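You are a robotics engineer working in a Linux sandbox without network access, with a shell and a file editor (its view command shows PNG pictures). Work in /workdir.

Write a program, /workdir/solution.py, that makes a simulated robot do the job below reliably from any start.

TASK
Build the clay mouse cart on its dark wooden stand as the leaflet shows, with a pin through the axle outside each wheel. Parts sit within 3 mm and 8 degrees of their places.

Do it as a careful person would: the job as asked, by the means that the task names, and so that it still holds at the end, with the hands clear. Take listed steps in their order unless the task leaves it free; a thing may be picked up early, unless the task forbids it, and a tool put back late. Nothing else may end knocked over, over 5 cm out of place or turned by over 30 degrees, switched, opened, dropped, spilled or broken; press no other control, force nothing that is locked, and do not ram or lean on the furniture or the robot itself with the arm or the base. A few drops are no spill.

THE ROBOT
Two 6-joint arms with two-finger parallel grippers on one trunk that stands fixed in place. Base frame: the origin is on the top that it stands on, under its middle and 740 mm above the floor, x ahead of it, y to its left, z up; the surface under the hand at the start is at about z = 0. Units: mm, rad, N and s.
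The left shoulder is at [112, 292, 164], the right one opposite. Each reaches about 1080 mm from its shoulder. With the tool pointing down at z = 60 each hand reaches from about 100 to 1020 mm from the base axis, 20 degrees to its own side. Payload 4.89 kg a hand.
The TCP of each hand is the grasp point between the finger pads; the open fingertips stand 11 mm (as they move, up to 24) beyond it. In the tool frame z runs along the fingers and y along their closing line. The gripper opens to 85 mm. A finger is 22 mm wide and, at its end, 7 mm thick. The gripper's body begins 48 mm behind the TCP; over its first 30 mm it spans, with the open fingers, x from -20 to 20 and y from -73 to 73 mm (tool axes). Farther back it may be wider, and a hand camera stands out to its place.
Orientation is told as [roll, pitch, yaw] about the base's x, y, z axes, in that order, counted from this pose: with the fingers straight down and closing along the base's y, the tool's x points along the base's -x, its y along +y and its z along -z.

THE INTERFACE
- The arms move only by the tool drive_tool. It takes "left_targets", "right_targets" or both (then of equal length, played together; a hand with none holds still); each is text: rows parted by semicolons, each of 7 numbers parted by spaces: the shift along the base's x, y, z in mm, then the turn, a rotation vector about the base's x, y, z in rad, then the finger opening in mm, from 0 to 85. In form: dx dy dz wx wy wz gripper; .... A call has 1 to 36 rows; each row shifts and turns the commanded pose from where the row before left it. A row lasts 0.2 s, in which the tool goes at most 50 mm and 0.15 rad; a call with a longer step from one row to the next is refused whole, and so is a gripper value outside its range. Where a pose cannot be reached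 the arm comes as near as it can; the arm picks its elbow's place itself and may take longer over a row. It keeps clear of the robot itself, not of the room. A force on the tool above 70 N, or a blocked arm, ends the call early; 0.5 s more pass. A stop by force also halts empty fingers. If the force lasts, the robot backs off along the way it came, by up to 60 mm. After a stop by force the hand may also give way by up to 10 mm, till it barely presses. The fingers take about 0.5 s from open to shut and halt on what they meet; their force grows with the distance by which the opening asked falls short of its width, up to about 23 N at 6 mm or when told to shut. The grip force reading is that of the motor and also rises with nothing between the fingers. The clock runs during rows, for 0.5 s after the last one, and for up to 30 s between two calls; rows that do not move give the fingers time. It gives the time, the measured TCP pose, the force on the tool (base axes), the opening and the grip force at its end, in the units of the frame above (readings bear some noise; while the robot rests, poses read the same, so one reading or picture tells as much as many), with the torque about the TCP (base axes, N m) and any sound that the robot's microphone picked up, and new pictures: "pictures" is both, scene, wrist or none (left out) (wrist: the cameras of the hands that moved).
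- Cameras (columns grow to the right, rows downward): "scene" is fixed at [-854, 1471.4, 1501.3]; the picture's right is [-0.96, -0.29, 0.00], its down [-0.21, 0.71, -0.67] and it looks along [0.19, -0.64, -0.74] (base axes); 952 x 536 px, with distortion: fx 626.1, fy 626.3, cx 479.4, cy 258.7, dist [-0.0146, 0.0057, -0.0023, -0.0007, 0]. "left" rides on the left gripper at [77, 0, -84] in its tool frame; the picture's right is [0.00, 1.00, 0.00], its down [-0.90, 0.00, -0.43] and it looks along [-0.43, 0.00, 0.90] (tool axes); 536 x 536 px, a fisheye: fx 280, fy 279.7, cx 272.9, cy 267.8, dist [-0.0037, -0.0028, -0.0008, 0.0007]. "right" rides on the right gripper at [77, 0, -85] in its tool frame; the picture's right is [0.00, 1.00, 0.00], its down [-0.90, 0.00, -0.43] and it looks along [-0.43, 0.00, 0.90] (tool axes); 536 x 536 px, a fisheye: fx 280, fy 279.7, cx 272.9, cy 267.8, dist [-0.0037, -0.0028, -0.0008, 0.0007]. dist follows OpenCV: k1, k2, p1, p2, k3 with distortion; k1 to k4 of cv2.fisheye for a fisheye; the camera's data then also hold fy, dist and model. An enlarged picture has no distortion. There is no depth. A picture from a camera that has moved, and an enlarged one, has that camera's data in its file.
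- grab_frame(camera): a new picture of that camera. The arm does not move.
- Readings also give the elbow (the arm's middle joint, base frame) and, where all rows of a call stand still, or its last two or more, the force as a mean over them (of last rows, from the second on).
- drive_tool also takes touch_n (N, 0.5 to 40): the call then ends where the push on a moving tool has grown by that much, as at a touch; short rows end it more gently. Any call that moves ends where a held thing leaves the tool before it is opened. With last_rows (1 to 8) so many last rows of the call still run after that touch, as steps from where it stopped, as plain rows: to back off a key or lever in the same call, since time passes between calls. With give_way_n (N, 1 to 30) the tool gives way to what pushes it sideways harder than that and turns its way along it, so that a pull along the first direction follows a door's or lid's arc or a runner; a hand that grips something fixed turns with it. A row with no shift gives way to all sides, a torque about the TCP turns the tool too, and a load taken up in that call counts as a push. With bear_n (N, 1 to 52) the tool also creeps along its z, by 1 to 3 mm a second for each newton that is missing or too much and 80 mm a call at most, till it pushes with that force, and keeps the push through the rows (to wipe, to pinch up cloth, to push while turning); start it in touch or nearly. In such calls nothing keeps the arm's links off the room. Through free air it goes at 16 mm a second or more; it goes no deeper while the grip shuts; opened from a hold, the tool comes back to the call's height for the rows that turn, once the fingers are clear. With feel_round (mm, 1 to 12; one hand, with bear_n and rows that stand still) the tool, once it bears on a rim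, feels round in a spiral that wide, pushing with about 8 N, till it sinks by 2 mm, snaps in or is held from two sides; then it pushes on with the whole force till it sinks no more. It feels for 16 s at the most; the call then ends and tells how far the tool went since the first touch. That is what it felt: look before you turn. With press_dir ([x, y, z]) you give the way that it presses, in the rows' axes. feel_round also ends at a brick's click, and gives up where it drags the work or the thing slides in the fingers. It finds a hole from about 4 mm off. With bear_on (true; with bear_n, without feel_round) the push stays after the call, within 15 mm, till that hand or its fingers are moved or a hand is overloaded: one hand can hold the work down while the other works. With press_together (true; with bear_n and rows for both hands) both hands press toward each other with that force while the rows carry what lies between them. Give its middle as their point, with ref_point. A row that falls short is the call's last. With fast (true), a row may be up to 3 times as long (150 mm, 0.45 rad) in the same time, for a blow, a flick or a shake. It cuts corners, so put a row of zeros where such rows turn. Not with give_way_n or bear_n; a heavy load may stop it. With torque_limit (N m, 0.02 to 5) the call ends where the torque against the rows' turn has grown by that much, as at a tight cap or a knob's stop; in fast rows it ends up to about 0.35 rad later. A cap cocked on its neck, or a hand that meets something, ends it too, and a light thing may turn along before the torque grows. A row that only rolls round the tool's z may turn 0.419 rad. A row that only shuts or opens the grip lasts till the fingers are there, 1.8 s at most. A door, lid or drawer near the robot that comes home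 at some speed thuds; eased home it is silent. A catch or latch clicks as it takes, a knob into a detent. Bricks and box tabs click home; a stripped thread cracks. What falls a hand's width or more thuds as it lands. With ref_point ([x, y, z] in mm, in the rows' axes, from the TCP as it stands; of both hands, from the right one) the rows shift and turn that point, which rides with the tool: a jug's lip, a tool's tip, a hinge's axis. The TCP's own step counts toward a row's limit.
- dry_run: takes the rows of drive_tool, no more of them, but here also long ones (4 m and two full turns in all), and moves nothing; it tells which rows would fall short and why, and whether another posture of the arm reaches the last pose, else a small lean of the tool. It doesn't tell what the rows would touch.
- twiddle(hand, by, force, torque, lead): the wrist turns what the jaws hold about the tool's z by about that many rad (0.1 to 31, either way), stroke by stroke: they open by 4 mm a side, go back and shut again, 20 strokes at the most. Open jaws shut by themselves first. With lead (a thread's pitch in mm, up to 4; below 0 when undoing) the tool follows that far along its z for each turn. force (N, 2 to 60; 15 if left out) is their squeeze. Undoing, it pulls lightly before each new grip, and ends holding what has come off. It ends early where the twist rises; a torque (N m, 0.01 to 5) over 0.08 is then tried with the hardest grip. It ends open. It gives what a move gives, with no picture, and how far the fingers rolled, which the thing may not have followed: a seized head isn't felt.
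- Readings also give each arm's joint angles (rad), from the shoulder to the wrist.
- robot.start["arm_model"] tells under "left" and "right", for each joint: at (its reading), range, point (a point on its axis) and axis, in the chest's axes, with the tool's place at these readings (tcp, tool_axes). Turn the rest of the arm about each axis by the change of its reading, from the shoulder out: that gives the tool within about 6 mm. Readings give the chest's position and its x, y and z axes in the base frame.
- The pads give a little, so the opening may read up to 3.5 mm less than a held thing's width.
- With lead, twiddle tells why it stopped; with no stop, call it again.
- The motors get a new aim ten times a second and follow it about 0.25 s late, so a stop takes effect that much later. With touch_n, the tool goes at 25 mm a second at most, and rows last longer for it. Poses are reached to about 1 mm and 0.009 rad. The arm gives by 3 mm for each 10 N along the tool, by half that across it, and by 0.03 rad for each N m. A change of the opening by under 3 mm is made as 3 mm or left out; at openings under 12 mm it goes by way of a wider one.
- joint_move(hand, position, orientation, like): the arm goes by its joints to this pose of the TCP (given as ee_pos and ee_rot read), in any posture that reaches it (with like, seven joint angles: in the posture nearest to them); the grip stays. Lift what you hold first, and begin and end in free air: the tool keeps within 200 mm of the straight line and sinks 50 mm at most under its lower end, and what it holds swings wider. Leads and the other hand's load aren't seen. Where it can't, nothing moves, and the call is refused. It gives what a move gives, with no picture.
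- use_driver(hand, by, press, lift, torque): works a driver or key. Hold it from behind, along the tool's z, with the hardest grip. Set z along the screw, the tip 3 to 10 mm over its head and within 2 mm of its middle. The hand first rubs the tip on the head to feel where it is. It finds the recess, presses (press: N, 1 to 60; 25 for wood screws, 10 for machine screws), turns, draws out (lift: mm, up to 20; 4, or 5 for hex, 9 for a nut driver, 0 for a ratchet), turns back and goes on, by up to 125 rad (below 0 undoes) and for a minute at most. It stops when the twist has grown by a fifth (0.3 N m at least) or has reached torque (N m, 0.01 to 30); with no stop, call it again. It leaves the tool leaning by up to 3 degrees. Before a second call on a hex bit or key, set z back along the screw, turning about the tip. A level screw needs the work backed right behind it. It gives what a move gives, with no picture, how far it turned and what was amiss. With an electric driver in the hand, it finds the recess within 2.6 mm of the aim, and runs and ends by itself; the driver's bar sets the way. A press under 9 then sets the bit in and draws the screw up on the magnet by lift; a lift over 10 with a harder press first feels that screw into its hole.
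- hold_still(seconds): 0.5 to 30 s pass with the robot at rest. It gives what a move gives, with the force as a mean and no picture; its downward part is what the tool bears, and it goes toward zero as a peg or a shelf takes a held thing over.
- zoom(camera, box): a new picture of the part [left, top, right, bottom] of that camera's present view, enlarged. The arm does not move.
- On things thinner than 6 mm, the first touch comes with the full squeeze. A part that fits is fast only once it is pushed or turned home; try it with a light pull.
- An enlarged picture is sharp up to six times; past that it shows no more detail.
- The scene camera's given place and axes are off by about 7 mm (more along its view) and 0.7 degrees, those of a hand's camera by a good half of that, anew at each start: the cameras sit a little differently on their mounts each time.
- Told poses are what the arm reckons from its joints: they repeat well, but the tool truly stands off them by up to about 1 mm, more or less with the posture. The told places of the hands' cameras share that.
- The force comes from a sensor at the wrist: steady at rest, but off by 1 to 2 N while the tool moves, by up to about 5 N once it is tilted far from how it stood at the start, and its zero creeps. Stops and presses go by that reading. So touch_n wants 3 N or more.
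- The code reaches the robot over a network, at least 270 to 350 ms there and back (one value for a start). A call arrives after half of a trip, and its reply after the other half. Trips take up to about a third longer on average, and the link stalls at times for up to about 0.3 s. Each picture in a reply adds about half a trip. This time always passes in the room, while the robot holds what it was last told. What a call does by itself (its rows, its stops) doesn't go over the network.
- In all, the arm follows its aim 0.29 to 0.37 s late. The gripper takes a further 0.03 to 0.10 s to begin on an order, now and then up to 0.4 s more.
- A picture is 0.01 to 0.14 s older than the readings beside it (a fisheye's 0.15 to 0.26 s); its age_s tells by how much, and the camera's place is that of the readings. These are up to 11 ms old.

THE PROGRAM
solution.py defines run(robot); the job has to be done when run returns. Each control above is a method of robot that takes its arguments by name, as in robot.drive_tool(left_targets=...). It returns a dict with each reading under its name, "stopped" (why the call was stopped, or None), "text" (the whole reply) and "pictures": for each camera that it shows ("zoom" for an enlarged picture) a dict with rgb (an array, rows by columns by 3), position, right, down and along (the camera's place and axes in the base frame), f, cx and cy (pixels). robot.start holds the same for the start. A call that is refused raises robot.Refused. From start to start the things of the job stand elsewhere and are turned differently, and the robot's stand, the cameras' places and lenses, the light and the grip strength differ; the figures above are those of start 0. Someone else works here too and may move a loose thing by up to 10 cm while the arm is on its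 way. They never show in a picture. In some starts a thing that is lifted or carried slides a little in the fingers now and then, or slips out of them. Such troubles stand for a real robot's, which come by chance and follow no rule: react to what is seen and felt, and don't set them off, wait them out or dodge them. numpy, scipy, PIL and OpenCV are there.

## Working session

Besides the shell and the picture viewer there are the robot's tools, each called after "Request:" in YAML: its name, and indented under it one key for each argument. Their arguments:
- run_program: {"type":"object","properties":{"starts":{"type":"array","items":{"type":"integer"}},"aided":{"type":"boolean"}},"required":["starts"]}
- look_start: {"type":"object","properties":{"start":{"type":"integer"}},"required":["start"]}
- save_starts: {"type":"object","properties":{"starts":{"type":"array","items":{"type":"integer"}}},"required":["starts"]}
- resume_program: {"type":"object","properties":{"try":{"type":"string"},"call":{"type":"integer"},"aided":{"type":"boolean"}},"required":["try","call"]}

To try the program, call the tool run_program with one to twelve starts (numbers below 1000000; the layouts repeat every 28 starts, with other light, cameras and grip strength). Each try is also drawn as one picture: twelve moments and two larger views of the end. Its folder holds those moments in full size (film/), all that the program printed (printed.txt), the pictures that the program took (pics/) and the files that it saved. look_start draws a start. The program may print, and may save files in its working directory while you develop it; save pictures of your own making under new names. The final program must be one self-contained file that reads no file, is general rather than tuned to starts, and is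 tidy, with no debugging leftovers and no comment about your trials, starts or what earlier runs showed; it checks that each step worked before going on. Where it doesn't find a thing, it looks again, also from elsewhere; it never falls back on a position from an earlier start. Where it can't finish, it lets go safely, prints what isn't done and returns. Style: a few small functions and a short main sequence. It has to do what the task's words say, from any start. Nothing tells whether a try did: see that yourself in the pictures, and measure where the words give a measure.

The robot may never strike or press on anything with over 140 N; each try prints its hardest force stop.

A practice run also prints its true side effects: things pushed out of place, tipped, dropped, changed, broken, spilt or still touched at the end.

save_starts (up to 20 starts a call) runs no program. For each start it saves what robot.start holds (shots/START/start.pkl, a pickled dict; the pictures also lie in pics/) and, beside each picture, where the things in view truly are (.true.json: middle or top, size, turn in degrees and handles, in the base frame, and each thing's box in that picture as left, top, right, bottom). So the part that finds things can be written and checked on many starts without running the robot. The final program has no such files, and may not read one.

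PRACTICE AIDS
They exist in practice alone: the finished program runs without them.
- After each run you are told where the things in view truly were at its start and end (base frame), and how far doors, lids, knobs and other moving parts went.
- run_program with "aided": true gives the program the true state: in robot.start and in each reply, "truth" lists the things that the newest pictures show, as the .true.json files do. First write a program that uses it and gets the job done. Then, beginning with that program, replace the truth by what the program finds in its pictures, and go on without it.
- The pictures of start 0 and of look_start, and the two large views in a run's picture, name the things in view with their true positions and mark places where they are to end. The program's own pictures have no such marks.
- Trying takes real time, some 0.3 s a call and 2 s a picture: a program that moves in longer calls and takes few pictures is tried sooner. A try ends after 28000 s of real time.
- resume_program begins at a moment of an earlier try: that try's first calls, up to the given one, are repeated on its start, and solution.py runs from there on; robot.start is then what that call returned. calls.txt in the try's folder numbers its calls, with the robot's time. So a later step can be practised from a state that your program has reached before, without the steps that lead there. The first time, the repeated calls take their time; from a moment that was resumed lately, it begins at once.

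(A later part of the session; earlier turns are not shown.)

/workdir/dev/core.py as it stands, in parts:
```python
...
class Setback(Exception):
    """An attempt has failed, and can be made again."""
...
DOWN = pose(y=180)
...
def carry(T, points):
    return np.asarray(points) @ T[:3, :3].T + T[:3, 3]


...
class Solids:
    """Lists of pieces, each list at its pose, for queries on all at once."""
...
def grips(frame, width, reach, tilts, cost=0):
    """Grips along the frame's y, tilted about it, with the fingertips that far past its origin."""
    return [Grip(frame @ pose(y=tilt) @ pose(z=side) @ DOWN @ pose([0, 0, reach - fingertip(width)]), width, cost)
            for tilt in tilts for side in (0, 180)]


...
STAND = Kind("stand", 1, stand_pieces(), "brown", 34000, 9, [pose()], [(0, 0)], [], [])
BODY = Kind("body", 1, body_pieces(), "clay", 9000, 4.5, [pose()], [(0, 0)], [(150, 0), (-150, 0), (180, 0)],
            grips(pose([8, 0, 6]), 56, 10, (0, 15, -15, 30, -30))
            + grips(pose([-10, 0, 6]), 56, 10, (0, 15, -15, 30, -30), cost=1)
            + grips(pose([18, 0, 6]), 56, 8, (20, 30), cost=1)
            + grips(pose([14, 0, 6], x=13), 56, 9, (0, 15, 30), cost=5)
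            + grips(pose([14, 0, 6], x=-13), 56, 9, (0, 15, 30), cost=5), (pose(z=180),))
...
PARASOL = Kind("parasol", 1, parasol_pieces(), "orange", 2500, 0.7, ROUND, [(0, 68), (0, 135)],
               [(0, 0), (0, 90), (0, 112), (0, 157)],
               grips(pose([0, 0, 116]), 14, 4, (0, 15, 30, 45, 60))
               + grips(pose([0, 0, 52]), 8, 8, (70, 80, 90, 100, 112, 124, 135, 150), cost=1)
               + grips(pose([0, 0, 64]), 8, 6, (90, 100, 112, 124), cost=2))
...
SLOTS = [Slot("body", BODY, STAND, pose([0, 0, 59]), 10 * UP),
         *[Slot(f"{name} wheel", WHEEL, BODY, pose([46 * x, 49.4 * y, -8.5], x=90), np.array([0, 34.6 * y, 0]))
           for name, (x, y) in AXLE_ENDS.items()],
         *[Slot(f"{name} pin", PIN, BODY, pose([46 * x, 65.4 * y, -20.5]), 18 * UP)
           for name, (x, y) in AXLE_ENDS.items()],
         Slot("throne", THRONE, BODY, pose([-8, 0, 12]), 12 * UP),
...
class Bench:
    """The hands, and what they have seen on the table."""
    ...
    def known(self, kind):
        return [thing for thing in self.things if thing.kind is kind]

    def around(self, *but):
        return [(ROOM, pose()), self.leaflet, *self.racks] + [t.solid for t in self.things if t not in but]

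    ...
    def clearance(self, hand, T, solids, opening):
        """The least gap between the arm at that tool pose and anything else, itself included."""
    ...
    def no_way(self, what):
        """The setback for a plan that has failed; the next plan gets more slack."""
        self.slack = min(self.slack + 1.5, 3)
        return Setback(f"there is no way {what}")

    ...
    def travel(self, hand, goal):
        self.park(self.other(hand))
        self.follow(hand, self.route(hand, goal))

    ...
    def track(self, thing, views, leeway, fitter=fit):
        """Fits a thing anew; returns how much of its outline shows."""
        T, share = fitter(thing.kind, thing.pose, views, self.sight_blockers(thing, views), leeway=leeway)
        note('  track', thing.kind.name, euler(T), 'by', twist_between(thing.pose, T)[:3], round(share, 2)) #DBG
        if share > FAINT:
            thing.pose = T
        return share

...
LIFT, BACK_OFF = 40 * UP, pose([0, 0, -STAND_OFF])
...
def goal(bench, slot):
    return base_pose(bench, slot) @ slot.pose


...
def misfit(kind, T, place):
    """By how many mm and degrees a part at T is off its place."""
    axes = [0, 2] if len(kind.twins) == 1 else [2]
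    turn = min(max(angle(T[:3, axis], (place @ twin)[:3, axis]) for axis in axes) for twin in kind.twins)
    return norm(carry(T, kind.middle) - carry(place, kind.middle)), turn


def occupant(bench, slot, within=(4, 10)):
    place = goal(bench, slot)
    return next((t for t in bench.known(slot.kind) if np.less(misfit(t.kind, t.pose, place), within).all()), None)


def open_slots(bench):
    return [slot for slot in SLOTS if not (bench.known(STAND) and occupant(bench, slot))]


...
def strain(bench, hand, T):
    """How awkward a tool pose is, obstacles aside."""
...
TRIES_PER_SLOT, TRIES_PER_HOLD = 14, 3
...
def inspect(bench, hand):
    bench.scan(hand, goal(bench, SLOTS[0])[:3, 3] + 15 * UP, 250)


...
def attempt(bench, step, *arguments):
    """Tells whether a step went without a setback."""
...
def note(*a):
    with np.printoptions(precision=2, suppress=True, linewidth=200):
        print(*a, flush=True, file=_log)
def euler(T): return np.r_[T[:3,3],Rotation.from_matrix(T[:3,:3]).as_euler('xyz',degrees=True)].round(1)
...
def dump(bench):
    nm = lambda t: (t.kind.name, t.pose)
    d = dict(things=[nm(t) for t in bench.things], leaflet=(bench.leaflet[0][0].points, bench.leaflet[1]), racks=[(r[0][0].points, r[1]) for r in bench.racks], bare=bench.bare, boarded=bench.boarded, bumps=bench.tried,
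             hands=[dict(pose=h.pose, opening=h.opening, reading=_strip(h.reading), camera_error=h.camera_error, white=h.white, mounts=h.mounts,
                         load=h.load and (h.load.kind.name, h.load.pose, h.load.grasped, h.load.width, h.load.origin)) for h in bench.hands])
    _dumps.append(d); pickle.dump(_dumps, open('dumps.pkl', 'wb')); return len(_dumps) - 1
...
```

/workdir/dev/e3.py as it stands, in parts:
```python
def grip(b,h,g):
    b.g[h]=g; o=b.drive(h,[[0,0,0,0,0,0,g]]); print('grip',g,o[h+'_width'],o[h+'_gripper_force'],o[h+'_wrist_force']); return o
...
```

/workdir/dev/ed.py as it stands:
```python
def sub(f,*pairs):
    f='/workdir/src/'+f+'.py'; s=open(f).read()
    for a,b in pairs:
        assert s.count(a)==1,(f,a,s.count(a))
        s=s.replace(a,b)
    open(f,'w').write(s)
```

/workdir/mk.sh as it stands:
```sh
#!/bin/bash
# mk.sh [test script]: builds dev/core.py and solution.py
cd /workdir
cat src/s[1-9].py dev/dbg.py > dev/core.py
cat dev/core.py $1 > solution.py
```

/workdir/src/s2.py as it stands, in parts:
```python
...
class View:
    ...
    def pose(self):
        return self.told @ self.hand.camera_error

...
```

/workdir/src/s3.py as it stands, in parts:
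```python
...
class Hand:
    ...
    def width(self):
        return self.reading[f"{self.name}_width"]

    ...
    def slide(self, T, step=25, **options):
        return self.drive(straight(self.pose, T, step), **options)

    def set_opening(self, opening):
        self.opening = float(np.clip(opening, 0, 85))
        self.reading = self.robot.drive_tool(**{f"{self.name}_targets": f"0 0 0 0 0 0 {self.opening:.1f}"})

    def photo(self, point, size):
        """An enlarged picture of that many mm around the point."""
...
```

View /tmp/a.png

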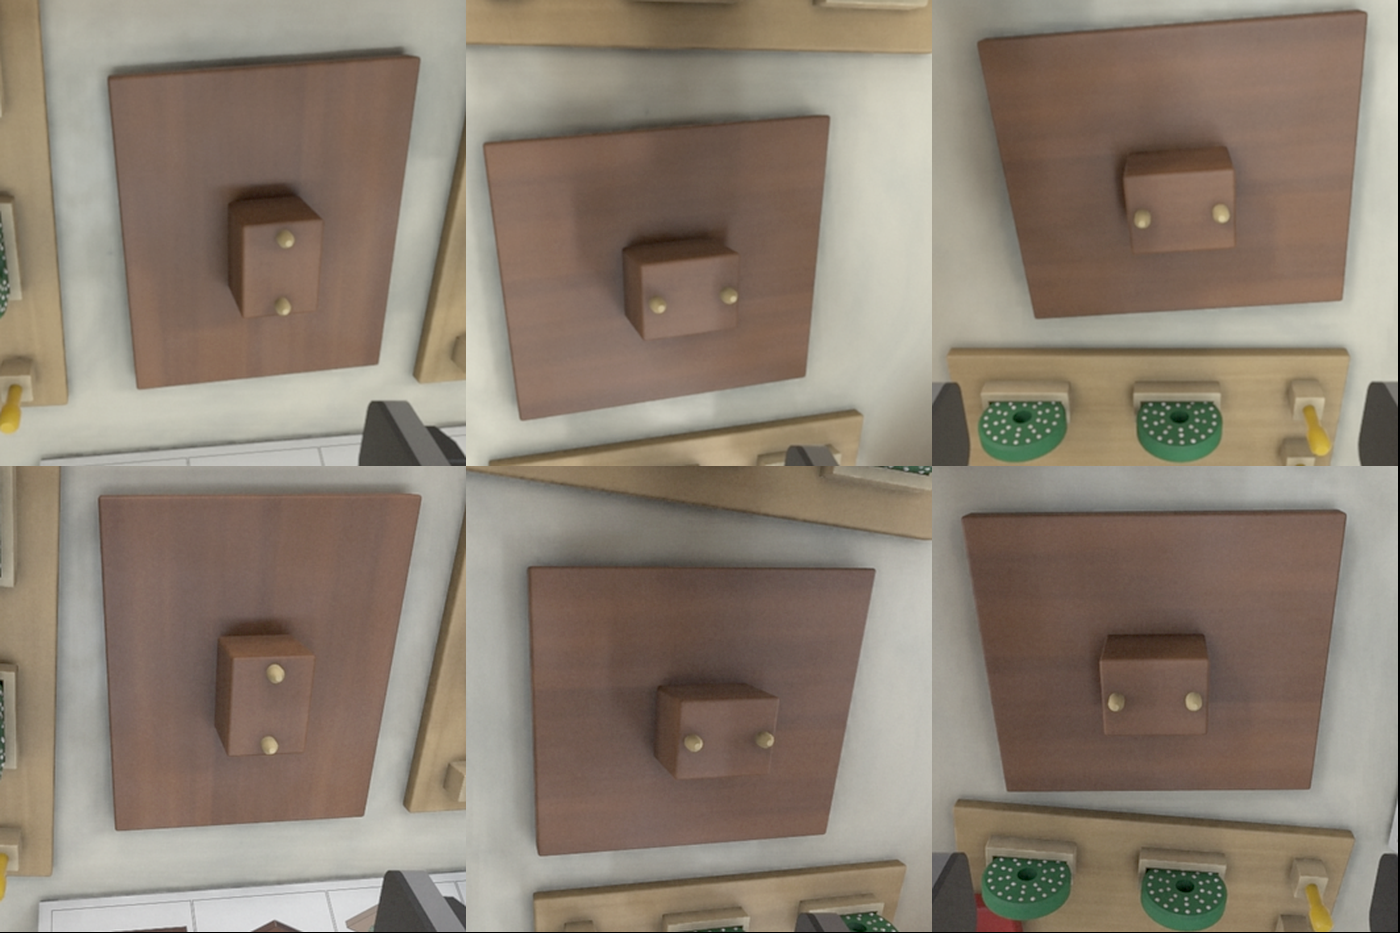

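View /tmp/b.png

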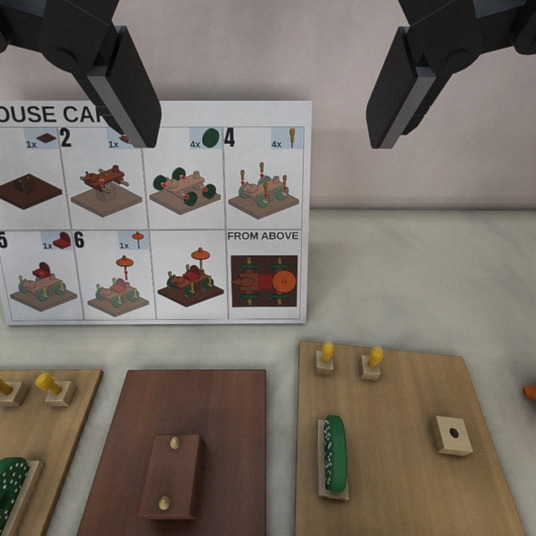

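```bash
cd /workdir; cat dev/res.sh dev/res_tail.py; python - <<'E'
import sys; sys.path.insert(0,'dev')
from ed import sub
sub('s6',('''def recover(bench):''','''def parasol_lean(bench):
    """The shift of the parasol's middle from its place, if it has tipped in its socket; else None."""
    parasol = None if open_slots(bench) else occupant(bench, SLOTS[-1])
    if parasol and misfit(PARASOL, parasol.pose, goal(bench, SLOTS[-1]))[0] > UPRIGHT:
        return parasol.middle - carry(goal(bench, SLOTS[-1]), PARASOL.middle)


def straighten(bench):
    """Nudges the parasol upright by closing the fingers loosely round its knob."""
    slot, body, lean = SLOTS[-1], bench.known(BODY)[0], parasol_lean(bench)
    x, y, _ = lean @ goal(bench, slot)[:3, :3]
    cages = [slot.pose @ pose(z=np.degrees(np.arctan2(-x, y))) @ grip.pose for grip in PARASOL.grips[:2]]
    solids = Solids(bench.around(occupant(bench, slot)))
    ways = [(hand, cage) for hand, cage in product(bench.hands, cages)
            if bench.clearance(hand, body.pose @ cage, solids, CAGE_OPENINGS[0]) > 4]
    if not ways:
        raise bench.no_way("to the parasol's knob")
    hand, cage = min(ways, key=lambda way: strain(bench, way[0], body.pose @ way[1]))
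    note('mount STRA', hand.name, lean, euler(body.pose @ cage @ DOWN), dump(bench)) #DBG
    hand.set_opening(CAGE_OPENINGS[0])
    bench.travel(hand, body.pose @ cage @ BACK_OFF)
    for _ in range(2):
        if not hand.slide(body.pose @ cage, step=4, touch_n=4):
            raise Setback("the fingers met something at the parasol")
        bench.track(body, [hand.photo(body.middle, 190)], (1.5, 1.5, 0.4, 0.4, 0.4, 1))
    for opening in CAGE_OPENINGS[1:]:
        hand.set_opening(opening)
    note('  cage', hand.width(), carry(inv(body.pose @ cage), hand.pose[:3, 3])) #DBG
    bench.robot.hold_still(seconds=2)
    hand.set_opening(CAGE_OPENINGS[0])
    hand.slide(hand.pose @ BACK_OFF, step=10)
    inspect(bench, hand)


def recover(bench):'''),
('''TRIES_PER_SLOT, TRIES_PER_HOLD = 14, 3
''','''TRIES_PER_SLOT, TRIES_PER_HOLD, TRIES_TO_STRAIGHTEN = 14, 3, 6
UPRIGHT = 1.6       # mm by which the middle of an upright parasol may seem off
CAGE_OPENINGS = 38, 28, 24, 20, 15.5
'''),
('''        attempt(bench, advance, slot) if bench.known(STAND) else attempt(bench, Bench.search)
''','''        attempt(bench, advance, slot) if bench.known(STAND) else attempt(bench, Bench.search)
    for _ in range(TRIES_TO_STRAIGHTEN):
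        if parasol_lean(bench) is not None:
            attempt(bench, straighten)
'''))
E
./mk.sh; for s in 146 144 150 154 143 159; do tail -n 1 runs/019_start$s/calls.txt | cut -c1-80; done
```

```text
#!/bin/bash
# res.sh RUN DUMP: builds a practice solution.py that goes on from a saved state
cat > /workdir/dev/res_tail.py <<F
def _run(robot):
    bench = undump('/workdir/runs/$1/dumps.pkl', $2)
    bench.robot = robot
    for hand in bench.hands:
        hand.robot, hand.reading = robot, robot.hold_still(seconds=0.5)
        hand.pose = hand.measured()
        if hand.load: hand.load.tries = 0
    assemble(bench)
    for hand in bench.hands: withdraw(bench, hand)
    note('END', [slot.name for slot in open_slots(bench)])
F
/workdir/mk.sh dev/res_tail.py
def _run(robot):
    bench = undump('/workdir/runs/013_start54/dumps.pkl', 1)
    bench.robot = robot
    for hand in bench.hands:
        hand.robot, hand.reading = robot, robot.hold_still(seconds=0.5)
        hand.pose = hand.measured()
        if hand.load: hand.load.tries = 0
    assemble(bench)
    for hand in bench.hands: withdraw(bench, hand)
    note('END', [slot.name for slot in open_slots(bench)])
446 949.4 s drive_tool
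448 912.9 s drive_tool
446 985.6 s drive_tool
487 1052.4 s drive_tool
534 1081.9 s drive_tool
449 959.6 s drive_tool
```

```bash
cd /workdir && ls && wc -l src/* && cat mk.sh final.sh dev/res.sh
```

```text
dev
final.sh
log.txt
mk.sh
mont.py
pics
pk2png.py
runs
shots
solution.py
src
src_012
start0
tr.py
  307 src/s1.py
  290 src/s2.py
  166 src/s3.py
  227 src/s4.py
  218 src/s5.py
  343 src/s6.py
 1551 total
#!/bin/bash
# mk.sh [test script]: builds dev/core.py and solution.py
cd /workdir
cat src/s[1-9].py dev/dbg.py > dev/core.py
cat dev/core.py $1 > solution.py
#!/bin/bash
cd /workdir; cat src/s[1-9].py | grep -v '#DBG' | python -c "
import sys,re
s=re.sub(r'\n{4,}','\n\n\n',sys.stdin.read())
sys.stdout.write(re.sub(r'\n+(?=# -----)','\n\n\n',s))" > ${1:-solution.py}
#!/bin/bash
# res.sh RUN DUMP: builds a practice solution.py that goes on from a saved state
cat > /workdir/dev/res_tail.py <<F
def _run(robot):
    bench = undump('/workdir/runs/$1/dumps.pkl', $2)
    bench.robot = robot
    for hand in bench.hands:
        hand.robot, hand.reading = robot, robot.hold_still(seconds=0.5)
        hand.pose = hand.measured()
        if hand.load: hand.load.tries = 0
    assemble(bench)
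    for hand in bench.hands: withdraw(bench, hand)
    note('END', [slot.name for slot in open_slots(bench)])
F
/workdir/mk.sh dev/res_tail.py
```

```bash
cd /workdir && cat src/s6*
```

```text
# ---------------------------------------------------------------------------- handling

TRIES_PER_SLOT, TRIES_PER_HOLD, TRIES_TO_STRAIGHTEN = 14, 3, 6
UPRIGHT = 1.6       # mm by which the middle of an upright parasol may seem off
CAGE_OPENINGS = 38, 28, 24, 20, 15.5


def fetch(bench, slot):
    """The nearest loose part for the slot, freshly seen."""
    for _ in range(len(bench.regions) + 2):
        if slot not in open_slots(bench):
            raise Setback(f"the {slot.name} was in place after all")
        parts = [thing for thing in loose_things(bench) if thing.kind is slot.kind]
        if not parts:
            bench.search()
            continue
        part = min(parts, key=lambda thing: norm(thing.middle - goal(bench, slot)[:3, 3]))
        bench.scan(bench.nearer_hand(part.middle), part.middle, 190 + 0.6 * part.kind.size)
        if part in loose_things(bench):
            return part
    raise Setback(f"no {slot.kind.name} is in sight")


def confirm(bench, hand, thing):
    """Makes sure that the thing is still where it was seen."""
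    view, before = hand.photo(thing.middle, 20 + 1.1 * thing.kind.size), thing.middle
    if bench.track(thing, [view], (1.5, 1.5, 0.6, 1.5, 1.5, 2)) < FAINT or norm(thing.middle - before) > 4:
        raise Setback(f"the {thing.kind.name} has moved")


def has_lost_load(hand):
    return hand.load is not None and not -4 < hand.width() - hand.load.width < 8


def gauge_load(bench, hand, views=()):
    """Measures how the part lies between the fingers, and tells whether it shows.

    It may have pivoted between the pads, or slid along what is or was the plumb line.
    """
    load = hand.load
    if not showing(views, Thing(load.kind, hand.pose @ load.pose)):
        views = [*views, hand.photo(carry(hand.pose, load.middle), 20 + 1.1 * load.kind.size)]
    if has_lost_load(hand):
        raise Setback(f"the {load.kind.name} has slipped out")
    pads, expected = hand.pose @ pose([0, 0, fingertip(load.width) - 7]), hand.pose @ load.grasped
    plumb, others = pads @ pose(y=np.degrees(np.arctan2(-pads[2, 0], -pads[2, 2]))), bench.around()[1:]
    firm, firm_share = fit(load.kind, expected, views, others, (1.5, 0.4, 0.4, 1, 1.5, 1), pads)
    leeway = (0.4 + angle(load.origin[2, :3], expected[2, :3]) / 15, 0.6, 12, 1.5, 15, 1.5)
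    starts = [pads @ pose(y=turn) @ inv(pads) @ expected for turn in (0, 20, -20, 40, -40)]
    slid, slid_share = max((fit(load.kind, start, views, others, leeway, plumb)
                            for start in (starts[:1] if firm_share > LIKELY else starts)), key=lambda pair: pair[1])
    for T, share in ((firm, firm_share), (slid, slid_share)): note('  load', euler(inv(plumb) @ T @ inv(expected) @ plumb), round(share, 2), hand.width()) #DBG
    if max(firm_share, slid_share) < FAINT:
        return False
    load.pose = inv(hand.pose) @ firm
    if slid_share > max(firm_share + 0.1, LIKELY) or misfit(load.kind, firm, expected)[0] > 2:
        load.pose = load.grasped = inv(hand.pose) @ slid
    return True


def set_upright(hand, wheel):
    """Turns a wheel that is askew in its rack, where it would jam."""
    axis = wheel.pose[:3, 2]
    pivot = pose(wheel.middle - 22 * UP)
    hand.slide(moved(pivot, np.r_[0, 0, 0, np.cross(axis, axis * [1, 1, 0])]) @ inv(pivot) @ hand.pose)


def lift(bench, hand, way, idle_force, opening):
    """Takes the part off in two steps; puts it back if more than its own weight hangs on the hand."""
    start, kind = hand.pose, hand.load.kind
    for part in (0.25, 1):
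        arrived = hand.slide(shifted(start, part * way), step=4)
        note('  weight', hand.force() - idle_force + kind.weight * UP) #DBG
        if not arrived or norm(hand.force() - idle_force + kind.weight * UP) > 3:
            if not has_lost_load(hand):
                hand.slide(start, step=2)
                release(bench, hand, opening)
            raise Setback(f"the {kind.name} did not come free")


def pick(bench, thing, take):
    hand, grip, way = take.hand, take.grip, way_off(bench, thing)
    tool = inv(thing.pose) @ take.pose @ grip.pose
    note('pick', thing.kind.name, hand.name, euler(take.pose @ grip.pose @ DOWN), grip.width, take.opening, hand.reading['time']) #DBG
    bench.tried.append(take.pose @ grip.pose)
    hand.set_opening(take.opening)
    bench.travel(hand, thing.pose @ tool @ BACK_OFF)
    confirm(bench, hand, thing)
    idle_force = hand.force()
    if not hand.slide(thing.pose @ tool, step=5, touch_n=5):
        if norm((thing.pose @ tool - hand.pose)[:3, 3]) > 4:
            raise Setback(f"the fingers met something at the {thing.kind.name}")
        hand.slide(hand.pose @ pose([0, 0, -1]))
    confirm(bench, hand, thing)
    hand.set_opening(0)
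    note('  width', hand.width(), hand.force()) #DBG
    if not -4 < hand.width() - grip.width < 3:
        hand.set_opening(take.opening)
        raise Setback(f"the fingers did not close on the {thing.kind.name}")
    off = twist_between(pose(), inv(hand.pose) @ thing.pose @ tool)
    grasped = twisted(off * [1, 0, 1, 0, 1, 0]) @ inv(tool)
    hand.load = Load(thing.kind, grasped, grasped, grip.width, thing.pose)
    bench.things.remove(thing)
    if thing.kind is WHEEL and rack_under(thing) and abs(thing.pose[2, 2]) > 0.05:
        set_upright(hand, thing)
    lift(bench, hand, way, idle_force, take.opening)
    gauge_load(bench, hand)
    return hand


def shove(bench, thing, hand, start, stroke):
    """Pushes a thing out of a tight place with the shut fingertips."""
    note('shove', thing.kind.name, hand.name, euler(start @ DOWN), stroke, hand.reading.get('time')) #DBG
    bench.tried.append(start)
    hand.set_opening(0)
    bench.travel(hand, start @ BACK_OFF)
    if hand.slide(start, step=5, touch_n=4):
        hand.slide(shifted(start, stroke), step=4, touch_n=5)
        thing.pose = shifted(thing.pose, (hand.pose - start)[:3, 3] * [1, 1, 0])
    hand.slide(hand.pose @ BACK_OFF, step=10)


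def take_up(bench, slot):
    """Picks up a part for the slot, or one that is in its way; returns the hand."""
    part = fetch(bench, slot)
    if plan := plan_take(bench, slot, part):
        return pick(bench, *plan)
    if bench.slack and way_off(bench, part) is LIFT and (plan := plan_shove(bench, part)):
        shove(bench, part, *plan)
        raise Setback(f"the {part.kind.name} had to be pushed clear")
    raise bench.no_way(f"to take the {part.kind.name}")


def release(bench, hand, opening):
    """Lets go, draws back, and notes where the part has been left."""
    bench.things.append(Thing(hand.load.kind, hand.pose @ hand.load.pose))
    hand.set_opening(opening)
    hand.load, bench.slack = None, 0
    hand.slide(hand.pose @ BACK_OFF, step=10)


class Fitting:
    """Puts a held part on its slot, guided by pictures that show both."""

    def __init__(self, bench, hand, slot, place):
        self.bench, self.hand, self.slot = bench, hand, slot
        self.base = bench.known(slot.base)[0]
        self.seen, self.seat = self.base.pose, inv(self.base.pose) @ place
        self.out, self.depth = unit(way_out(bench, slot)), norm(slot.way_out)

    def tool_at(self, distance):
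        return shifted(self.base.pose @ self.seat, distance * self.out) @ inv(self.hand.load.pose)

    def miss(self, offset=0):
        """How far the part has still to go in, and how far it is off sideways."""
        shift = (self.hand.pose @ self.hand.load.pose - self.base.pose @ self.seat)[:3, 3] - offset
        return shift @ self.out, norm(np.cross(shift, self.out))

    def gauge(self):
        hand, slot, base = self.hand, self.slot, self.base
        mouth = carry(base.pose, slot.pose[:3, 3] + slot.way_out)
        view = hand.photo(mouth, 40 + 0.9 * slot.kind.size + norm((hand.pose @ hand.load.pose)[:3, 3] - mouth))
        if not gauge_load(self.bench, hand, [view]):
            raise Setback(f"the {slot.kind.name} does not show in the hand")
        base.pose = self.seen
        share = self.bench.track(base, [view], (1.5, 1.5, 0.4, 0.4, 0.4, 1))
        if 0 < share < (0.5 if hand.load.tries == 1 else 0.3):
            raise Setback(f"the {base.kind.name} has moved")
        note('  miss', np.array(self.miss()), self.hand.force(), self.hand.reading['stopped'] and 'STOP') #DBG

    def line_up(self, offset):
        """Brings the part before the slot, always from the same side, so that the joints' play doesn't count."""
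        for _ in range(5):
            hover = shifted(self.tool_at(self.depth + HOVER), offset)
            start = shifted(hover, RUN_UP * self.out)
            if not self.hand.drive(straight(self.hand.pose, start, 5) + straight(start, hover, 3), touch_n=8):
                raise Setback(f"the {self.slot.kind.name} met something")
            self.gauge()
            if self.miss(offset)[1] < 0.5:
                return

    def push_home(self):
        """Enters by a few mm first, then goes all the way; tells whether the part is home."""
        for distance in (self.depth - 4, 0.4, 0):
            way = (distance - self.miss()[0]) * self.out
            free = self.hand.slide(shifted(self.hand.pose, way), step=1.5, touch_n=5)
            self.gauge()
            left, aside = self.miss()
            if left < 1.4 or aside > 2 or not free:
                break
        return left < 2.5 and aside < 3

    def draw_out(self):
        if not has_lost_load(self.hand):
            self.hand.slide(shifted(self.hand.pose, (self.depth + HOVER - self.miss()[0]) * self.out), step=3)

    def put_on(self):
        self.bench.travel(self.hand, shifted(self.tool_at(self.depth + HOVER + RUN_UP), LIFT))
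        self.gauge()
        sight = (self.tool_at(self.depth) @ CAMERA - self.base.pose @ self.seat)[:3, 3] - self.depth * self.out
        unsure = unit(np.cross(self.out, np.cross(sight, self.out)))
        for nudge in (0, 0, 1.3, -1.3, 2.6, -2.6):
            try:
                self.line_up(nudge * unsure)
                if self.push_home():
                    return
            except Setback:
                self.draw_out()
                raise
            self.draw_out()
        raise Setback(f"the {self.slot.name} would not go on")


def present_hold(hand):
    return hand, Grip(inv(hand.load.pose), hand.load.width, 0)


def lay_aside(bench, hand):
    """Lays the held part on a free spot of the table, or else back where it was."""
    load, hold = hand.load, present_hold(hand)
    put = plan_aside(bench, load.kind, {hold: Reach(0, *hold, None, 0)}, hand.pose[:3, 3])[1]
    place, opening = (put.pose, put.opening) if put else (load.origin, load.width + 10)
    tool = place @ inv(load.pose)
    note('aside', put is not None, dump(bench), euler(place), euler(tool @ DOWN), hand.reading['time']) #DBG
    bench.travel(hand, shifted(tool, LIFT))
    gauge_load(bench, hand)
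    hand.slide(place @ inv(load.pose), step=2, touch_n=5)
    release(bench, hand, opening)
    bench.scan(bench.free_hand(place[:3, 3]), carry(place, load.kind.middle), 260)


def inspect(bench, hand):
    bench.scan(hand, goal(bench, SLOTS[0])[:3, 3] + 15 * UP, 250)


def advance(bench, slot):
    """Moves one part: into the slot if that can be done, else aside."""
    hand = next((hand for hand in bench.hands if hand.load), None)
    if hand:
        inspect(bench, bench.other(hand))
    else:
        hand = take_up(bench, slot)
    hand.load.tries += 1
    hold = present_hold(hand)
    put = ways_to_mount(bench, slot, holds=[hold]).get(hold) if hand.load.kind is slot.kind else None
    if put and hand.load.tries <= TRIES_PER_HOLD:
        note('mount', slot.name, euler(put.pose @ put.grip.pose @ DOWN), put.opening, round(put.cost, 1), hand.reading['time']) #DBG
        bench.tried.append(put.pose @ put.grip.pose)
        Fitting(bench, hand, slot, put.pose).put_on()
        release(bench, hand, put.opening)
        inspect(bench, hand)
    else:
        lay_aside(bench, hand)


def parasol_lean(bench):
    """The shift of the parasol's middle from its place, if it has tipped in its socket; else None."""
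    parasol = None if open_slots(bench) else occupant(bench, SLOTS[-1])
    if parasol and misfit(PARASOL, parasol.pose, goal(bench, SLOTS[-1]))[0] > UPRIGHT:
        return parasol.middle - carry(goal(bench, SLOTS[-1]), PARASOL.middle)


def straighten(bench):
    """Nudges the parasol upright by closing the fingers loosely round its knob."""
    slot, body, lean = SLOTS[-1], bench.known(BODY)[0], parasol_lean(bench)
    x, y, _ = lean @ goal(bench, slot)[:3, :3]
    cages = [slot.pose @ pose(z=np.degrees(np.arctan2(-x, y))) @ grip.pose for grip in PARASOL.grips[:2]]
    solids = Solids(bench.around(occupant(bench, slot)))
    ways = [(hand, cage) for hand, cage in product(bench.hands, cages)
            if bench.clearance(hand, body.pose @ cage, solids, CAGE_OPENINGS[0]) > 4]
    if not ways:
        raise bench.no_way("to the parasol's knob")
    hand, cage = min(ways, key=lambda way: strain(bench, way[0], body.pose @ way[1]))
    note('mount STRA', hand.name, lean, euler(body.pose @ cage @ DOWN), dump(bench)) #DBG
    hand.set_opening(CAGE_OPENINGS[0])
    bench.travel(hand, body.pose @ cage @ BACK_OFF)
    for _ in range(2):
        if not hand.slide(body.pose @ cage, step=4, touch_n=4):
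            raise Setback("the fingers met something at the parasol")
        bench.track(body, [hand.photo(body.middle, 190)], (1.5, 1.5, 0.4, 0.4, 0.4, 1))
    for opening in CAGE_OPENINGS[1:]:
        hand.set_opening(opening)
    note('  cage', hand.width(), carry(inv(body.pose @ cage), hand.pose[:3, 3])) #DBG
    bench.robot.hold_still(seconds=2)
    hand.set_opening(CAGE_OPENINGS[0])
    hand.slide(hand.pose @ BACK_OFF, step=10)
    inspect(bench, hand)


def recover(bench):
    """Takes empty hands up from the table, and notes where a part has been lost."""
    for hand in bench.hands:
        if has_lost_load(hand):
            bench.search_next(hand.load.origin[:3, 3])
            bench.search_next(hand.pose[:3, 3])
            hand.load = None
        if hand.load is None and hand.pose[2, 3] < 150:
            hand.slide(hand.pose @ BACK_OFF, step=10)


def attempt(bench, step, *arguments):
    """Tells whether a step went without a setback."""
    try:
        step(bench, *arguments)
        return True
    except (Setback, bench.robot.Refused) as setback:
        note('SETBACK', setback, [dump(bench)] + [(str(h.reading['stopped'])[:60], h.reading['time']) for h in bench.hands if 'stopped' in h.reading]) #DBG
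        bench.setback = setback
        recover(bench)
        return False


def assemble(bench):
    """Fills the slots in the leaflet's order, till all are filled or one has had its tries."""
    tries = dict.fromkeys(SLOTS, 0)
    while open_slots(bench) and tries[slot := open_slots(bench)[0]] < TRIES_PER_SLOT:
        tries[slot] += 1
        attempt(bench, advance, slot) if bench.known(STAND) else attempt(bench, Bench.search)
    for _ in range(TRIES_TO_STRAIGHTEN):
        if parasol_lean(bench) is not None:
            attempt(bench, straighten)


def withdraw(bench, hand):
    """Frees the hand and takes it clear of the work."""
    if hand.load and not attempt(bench, lay_aside, hand) and hand.load:
        hand.slide(shifted(hand.pose, -carry(hand.pose, hand.load.points)[:, 2].min() * UP), step=5, touch_n=5)
        release(bench, hand, hand.load.width + 10)
    attempt(bench, Bench.park, hand)


def run(robot):
    bench = Bench(robot)
    if any(attempt(bench, Bench.get_bearings) for _ in range(3)):
        assemble(bench)
    for hand in sorted(bench.hands, key=lambda hand: hand.load is None):
        withdraw(bench, hand)
    if open_slots(bench):
        print(f"Not done: {', '.join(slot.name for slot in open_slots(bench))}. Last setback: {bench.setback}.")
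    dump(bench) #DBG
    note('END', [slot.name for slot in open_slots(bench)]) #DBG
```

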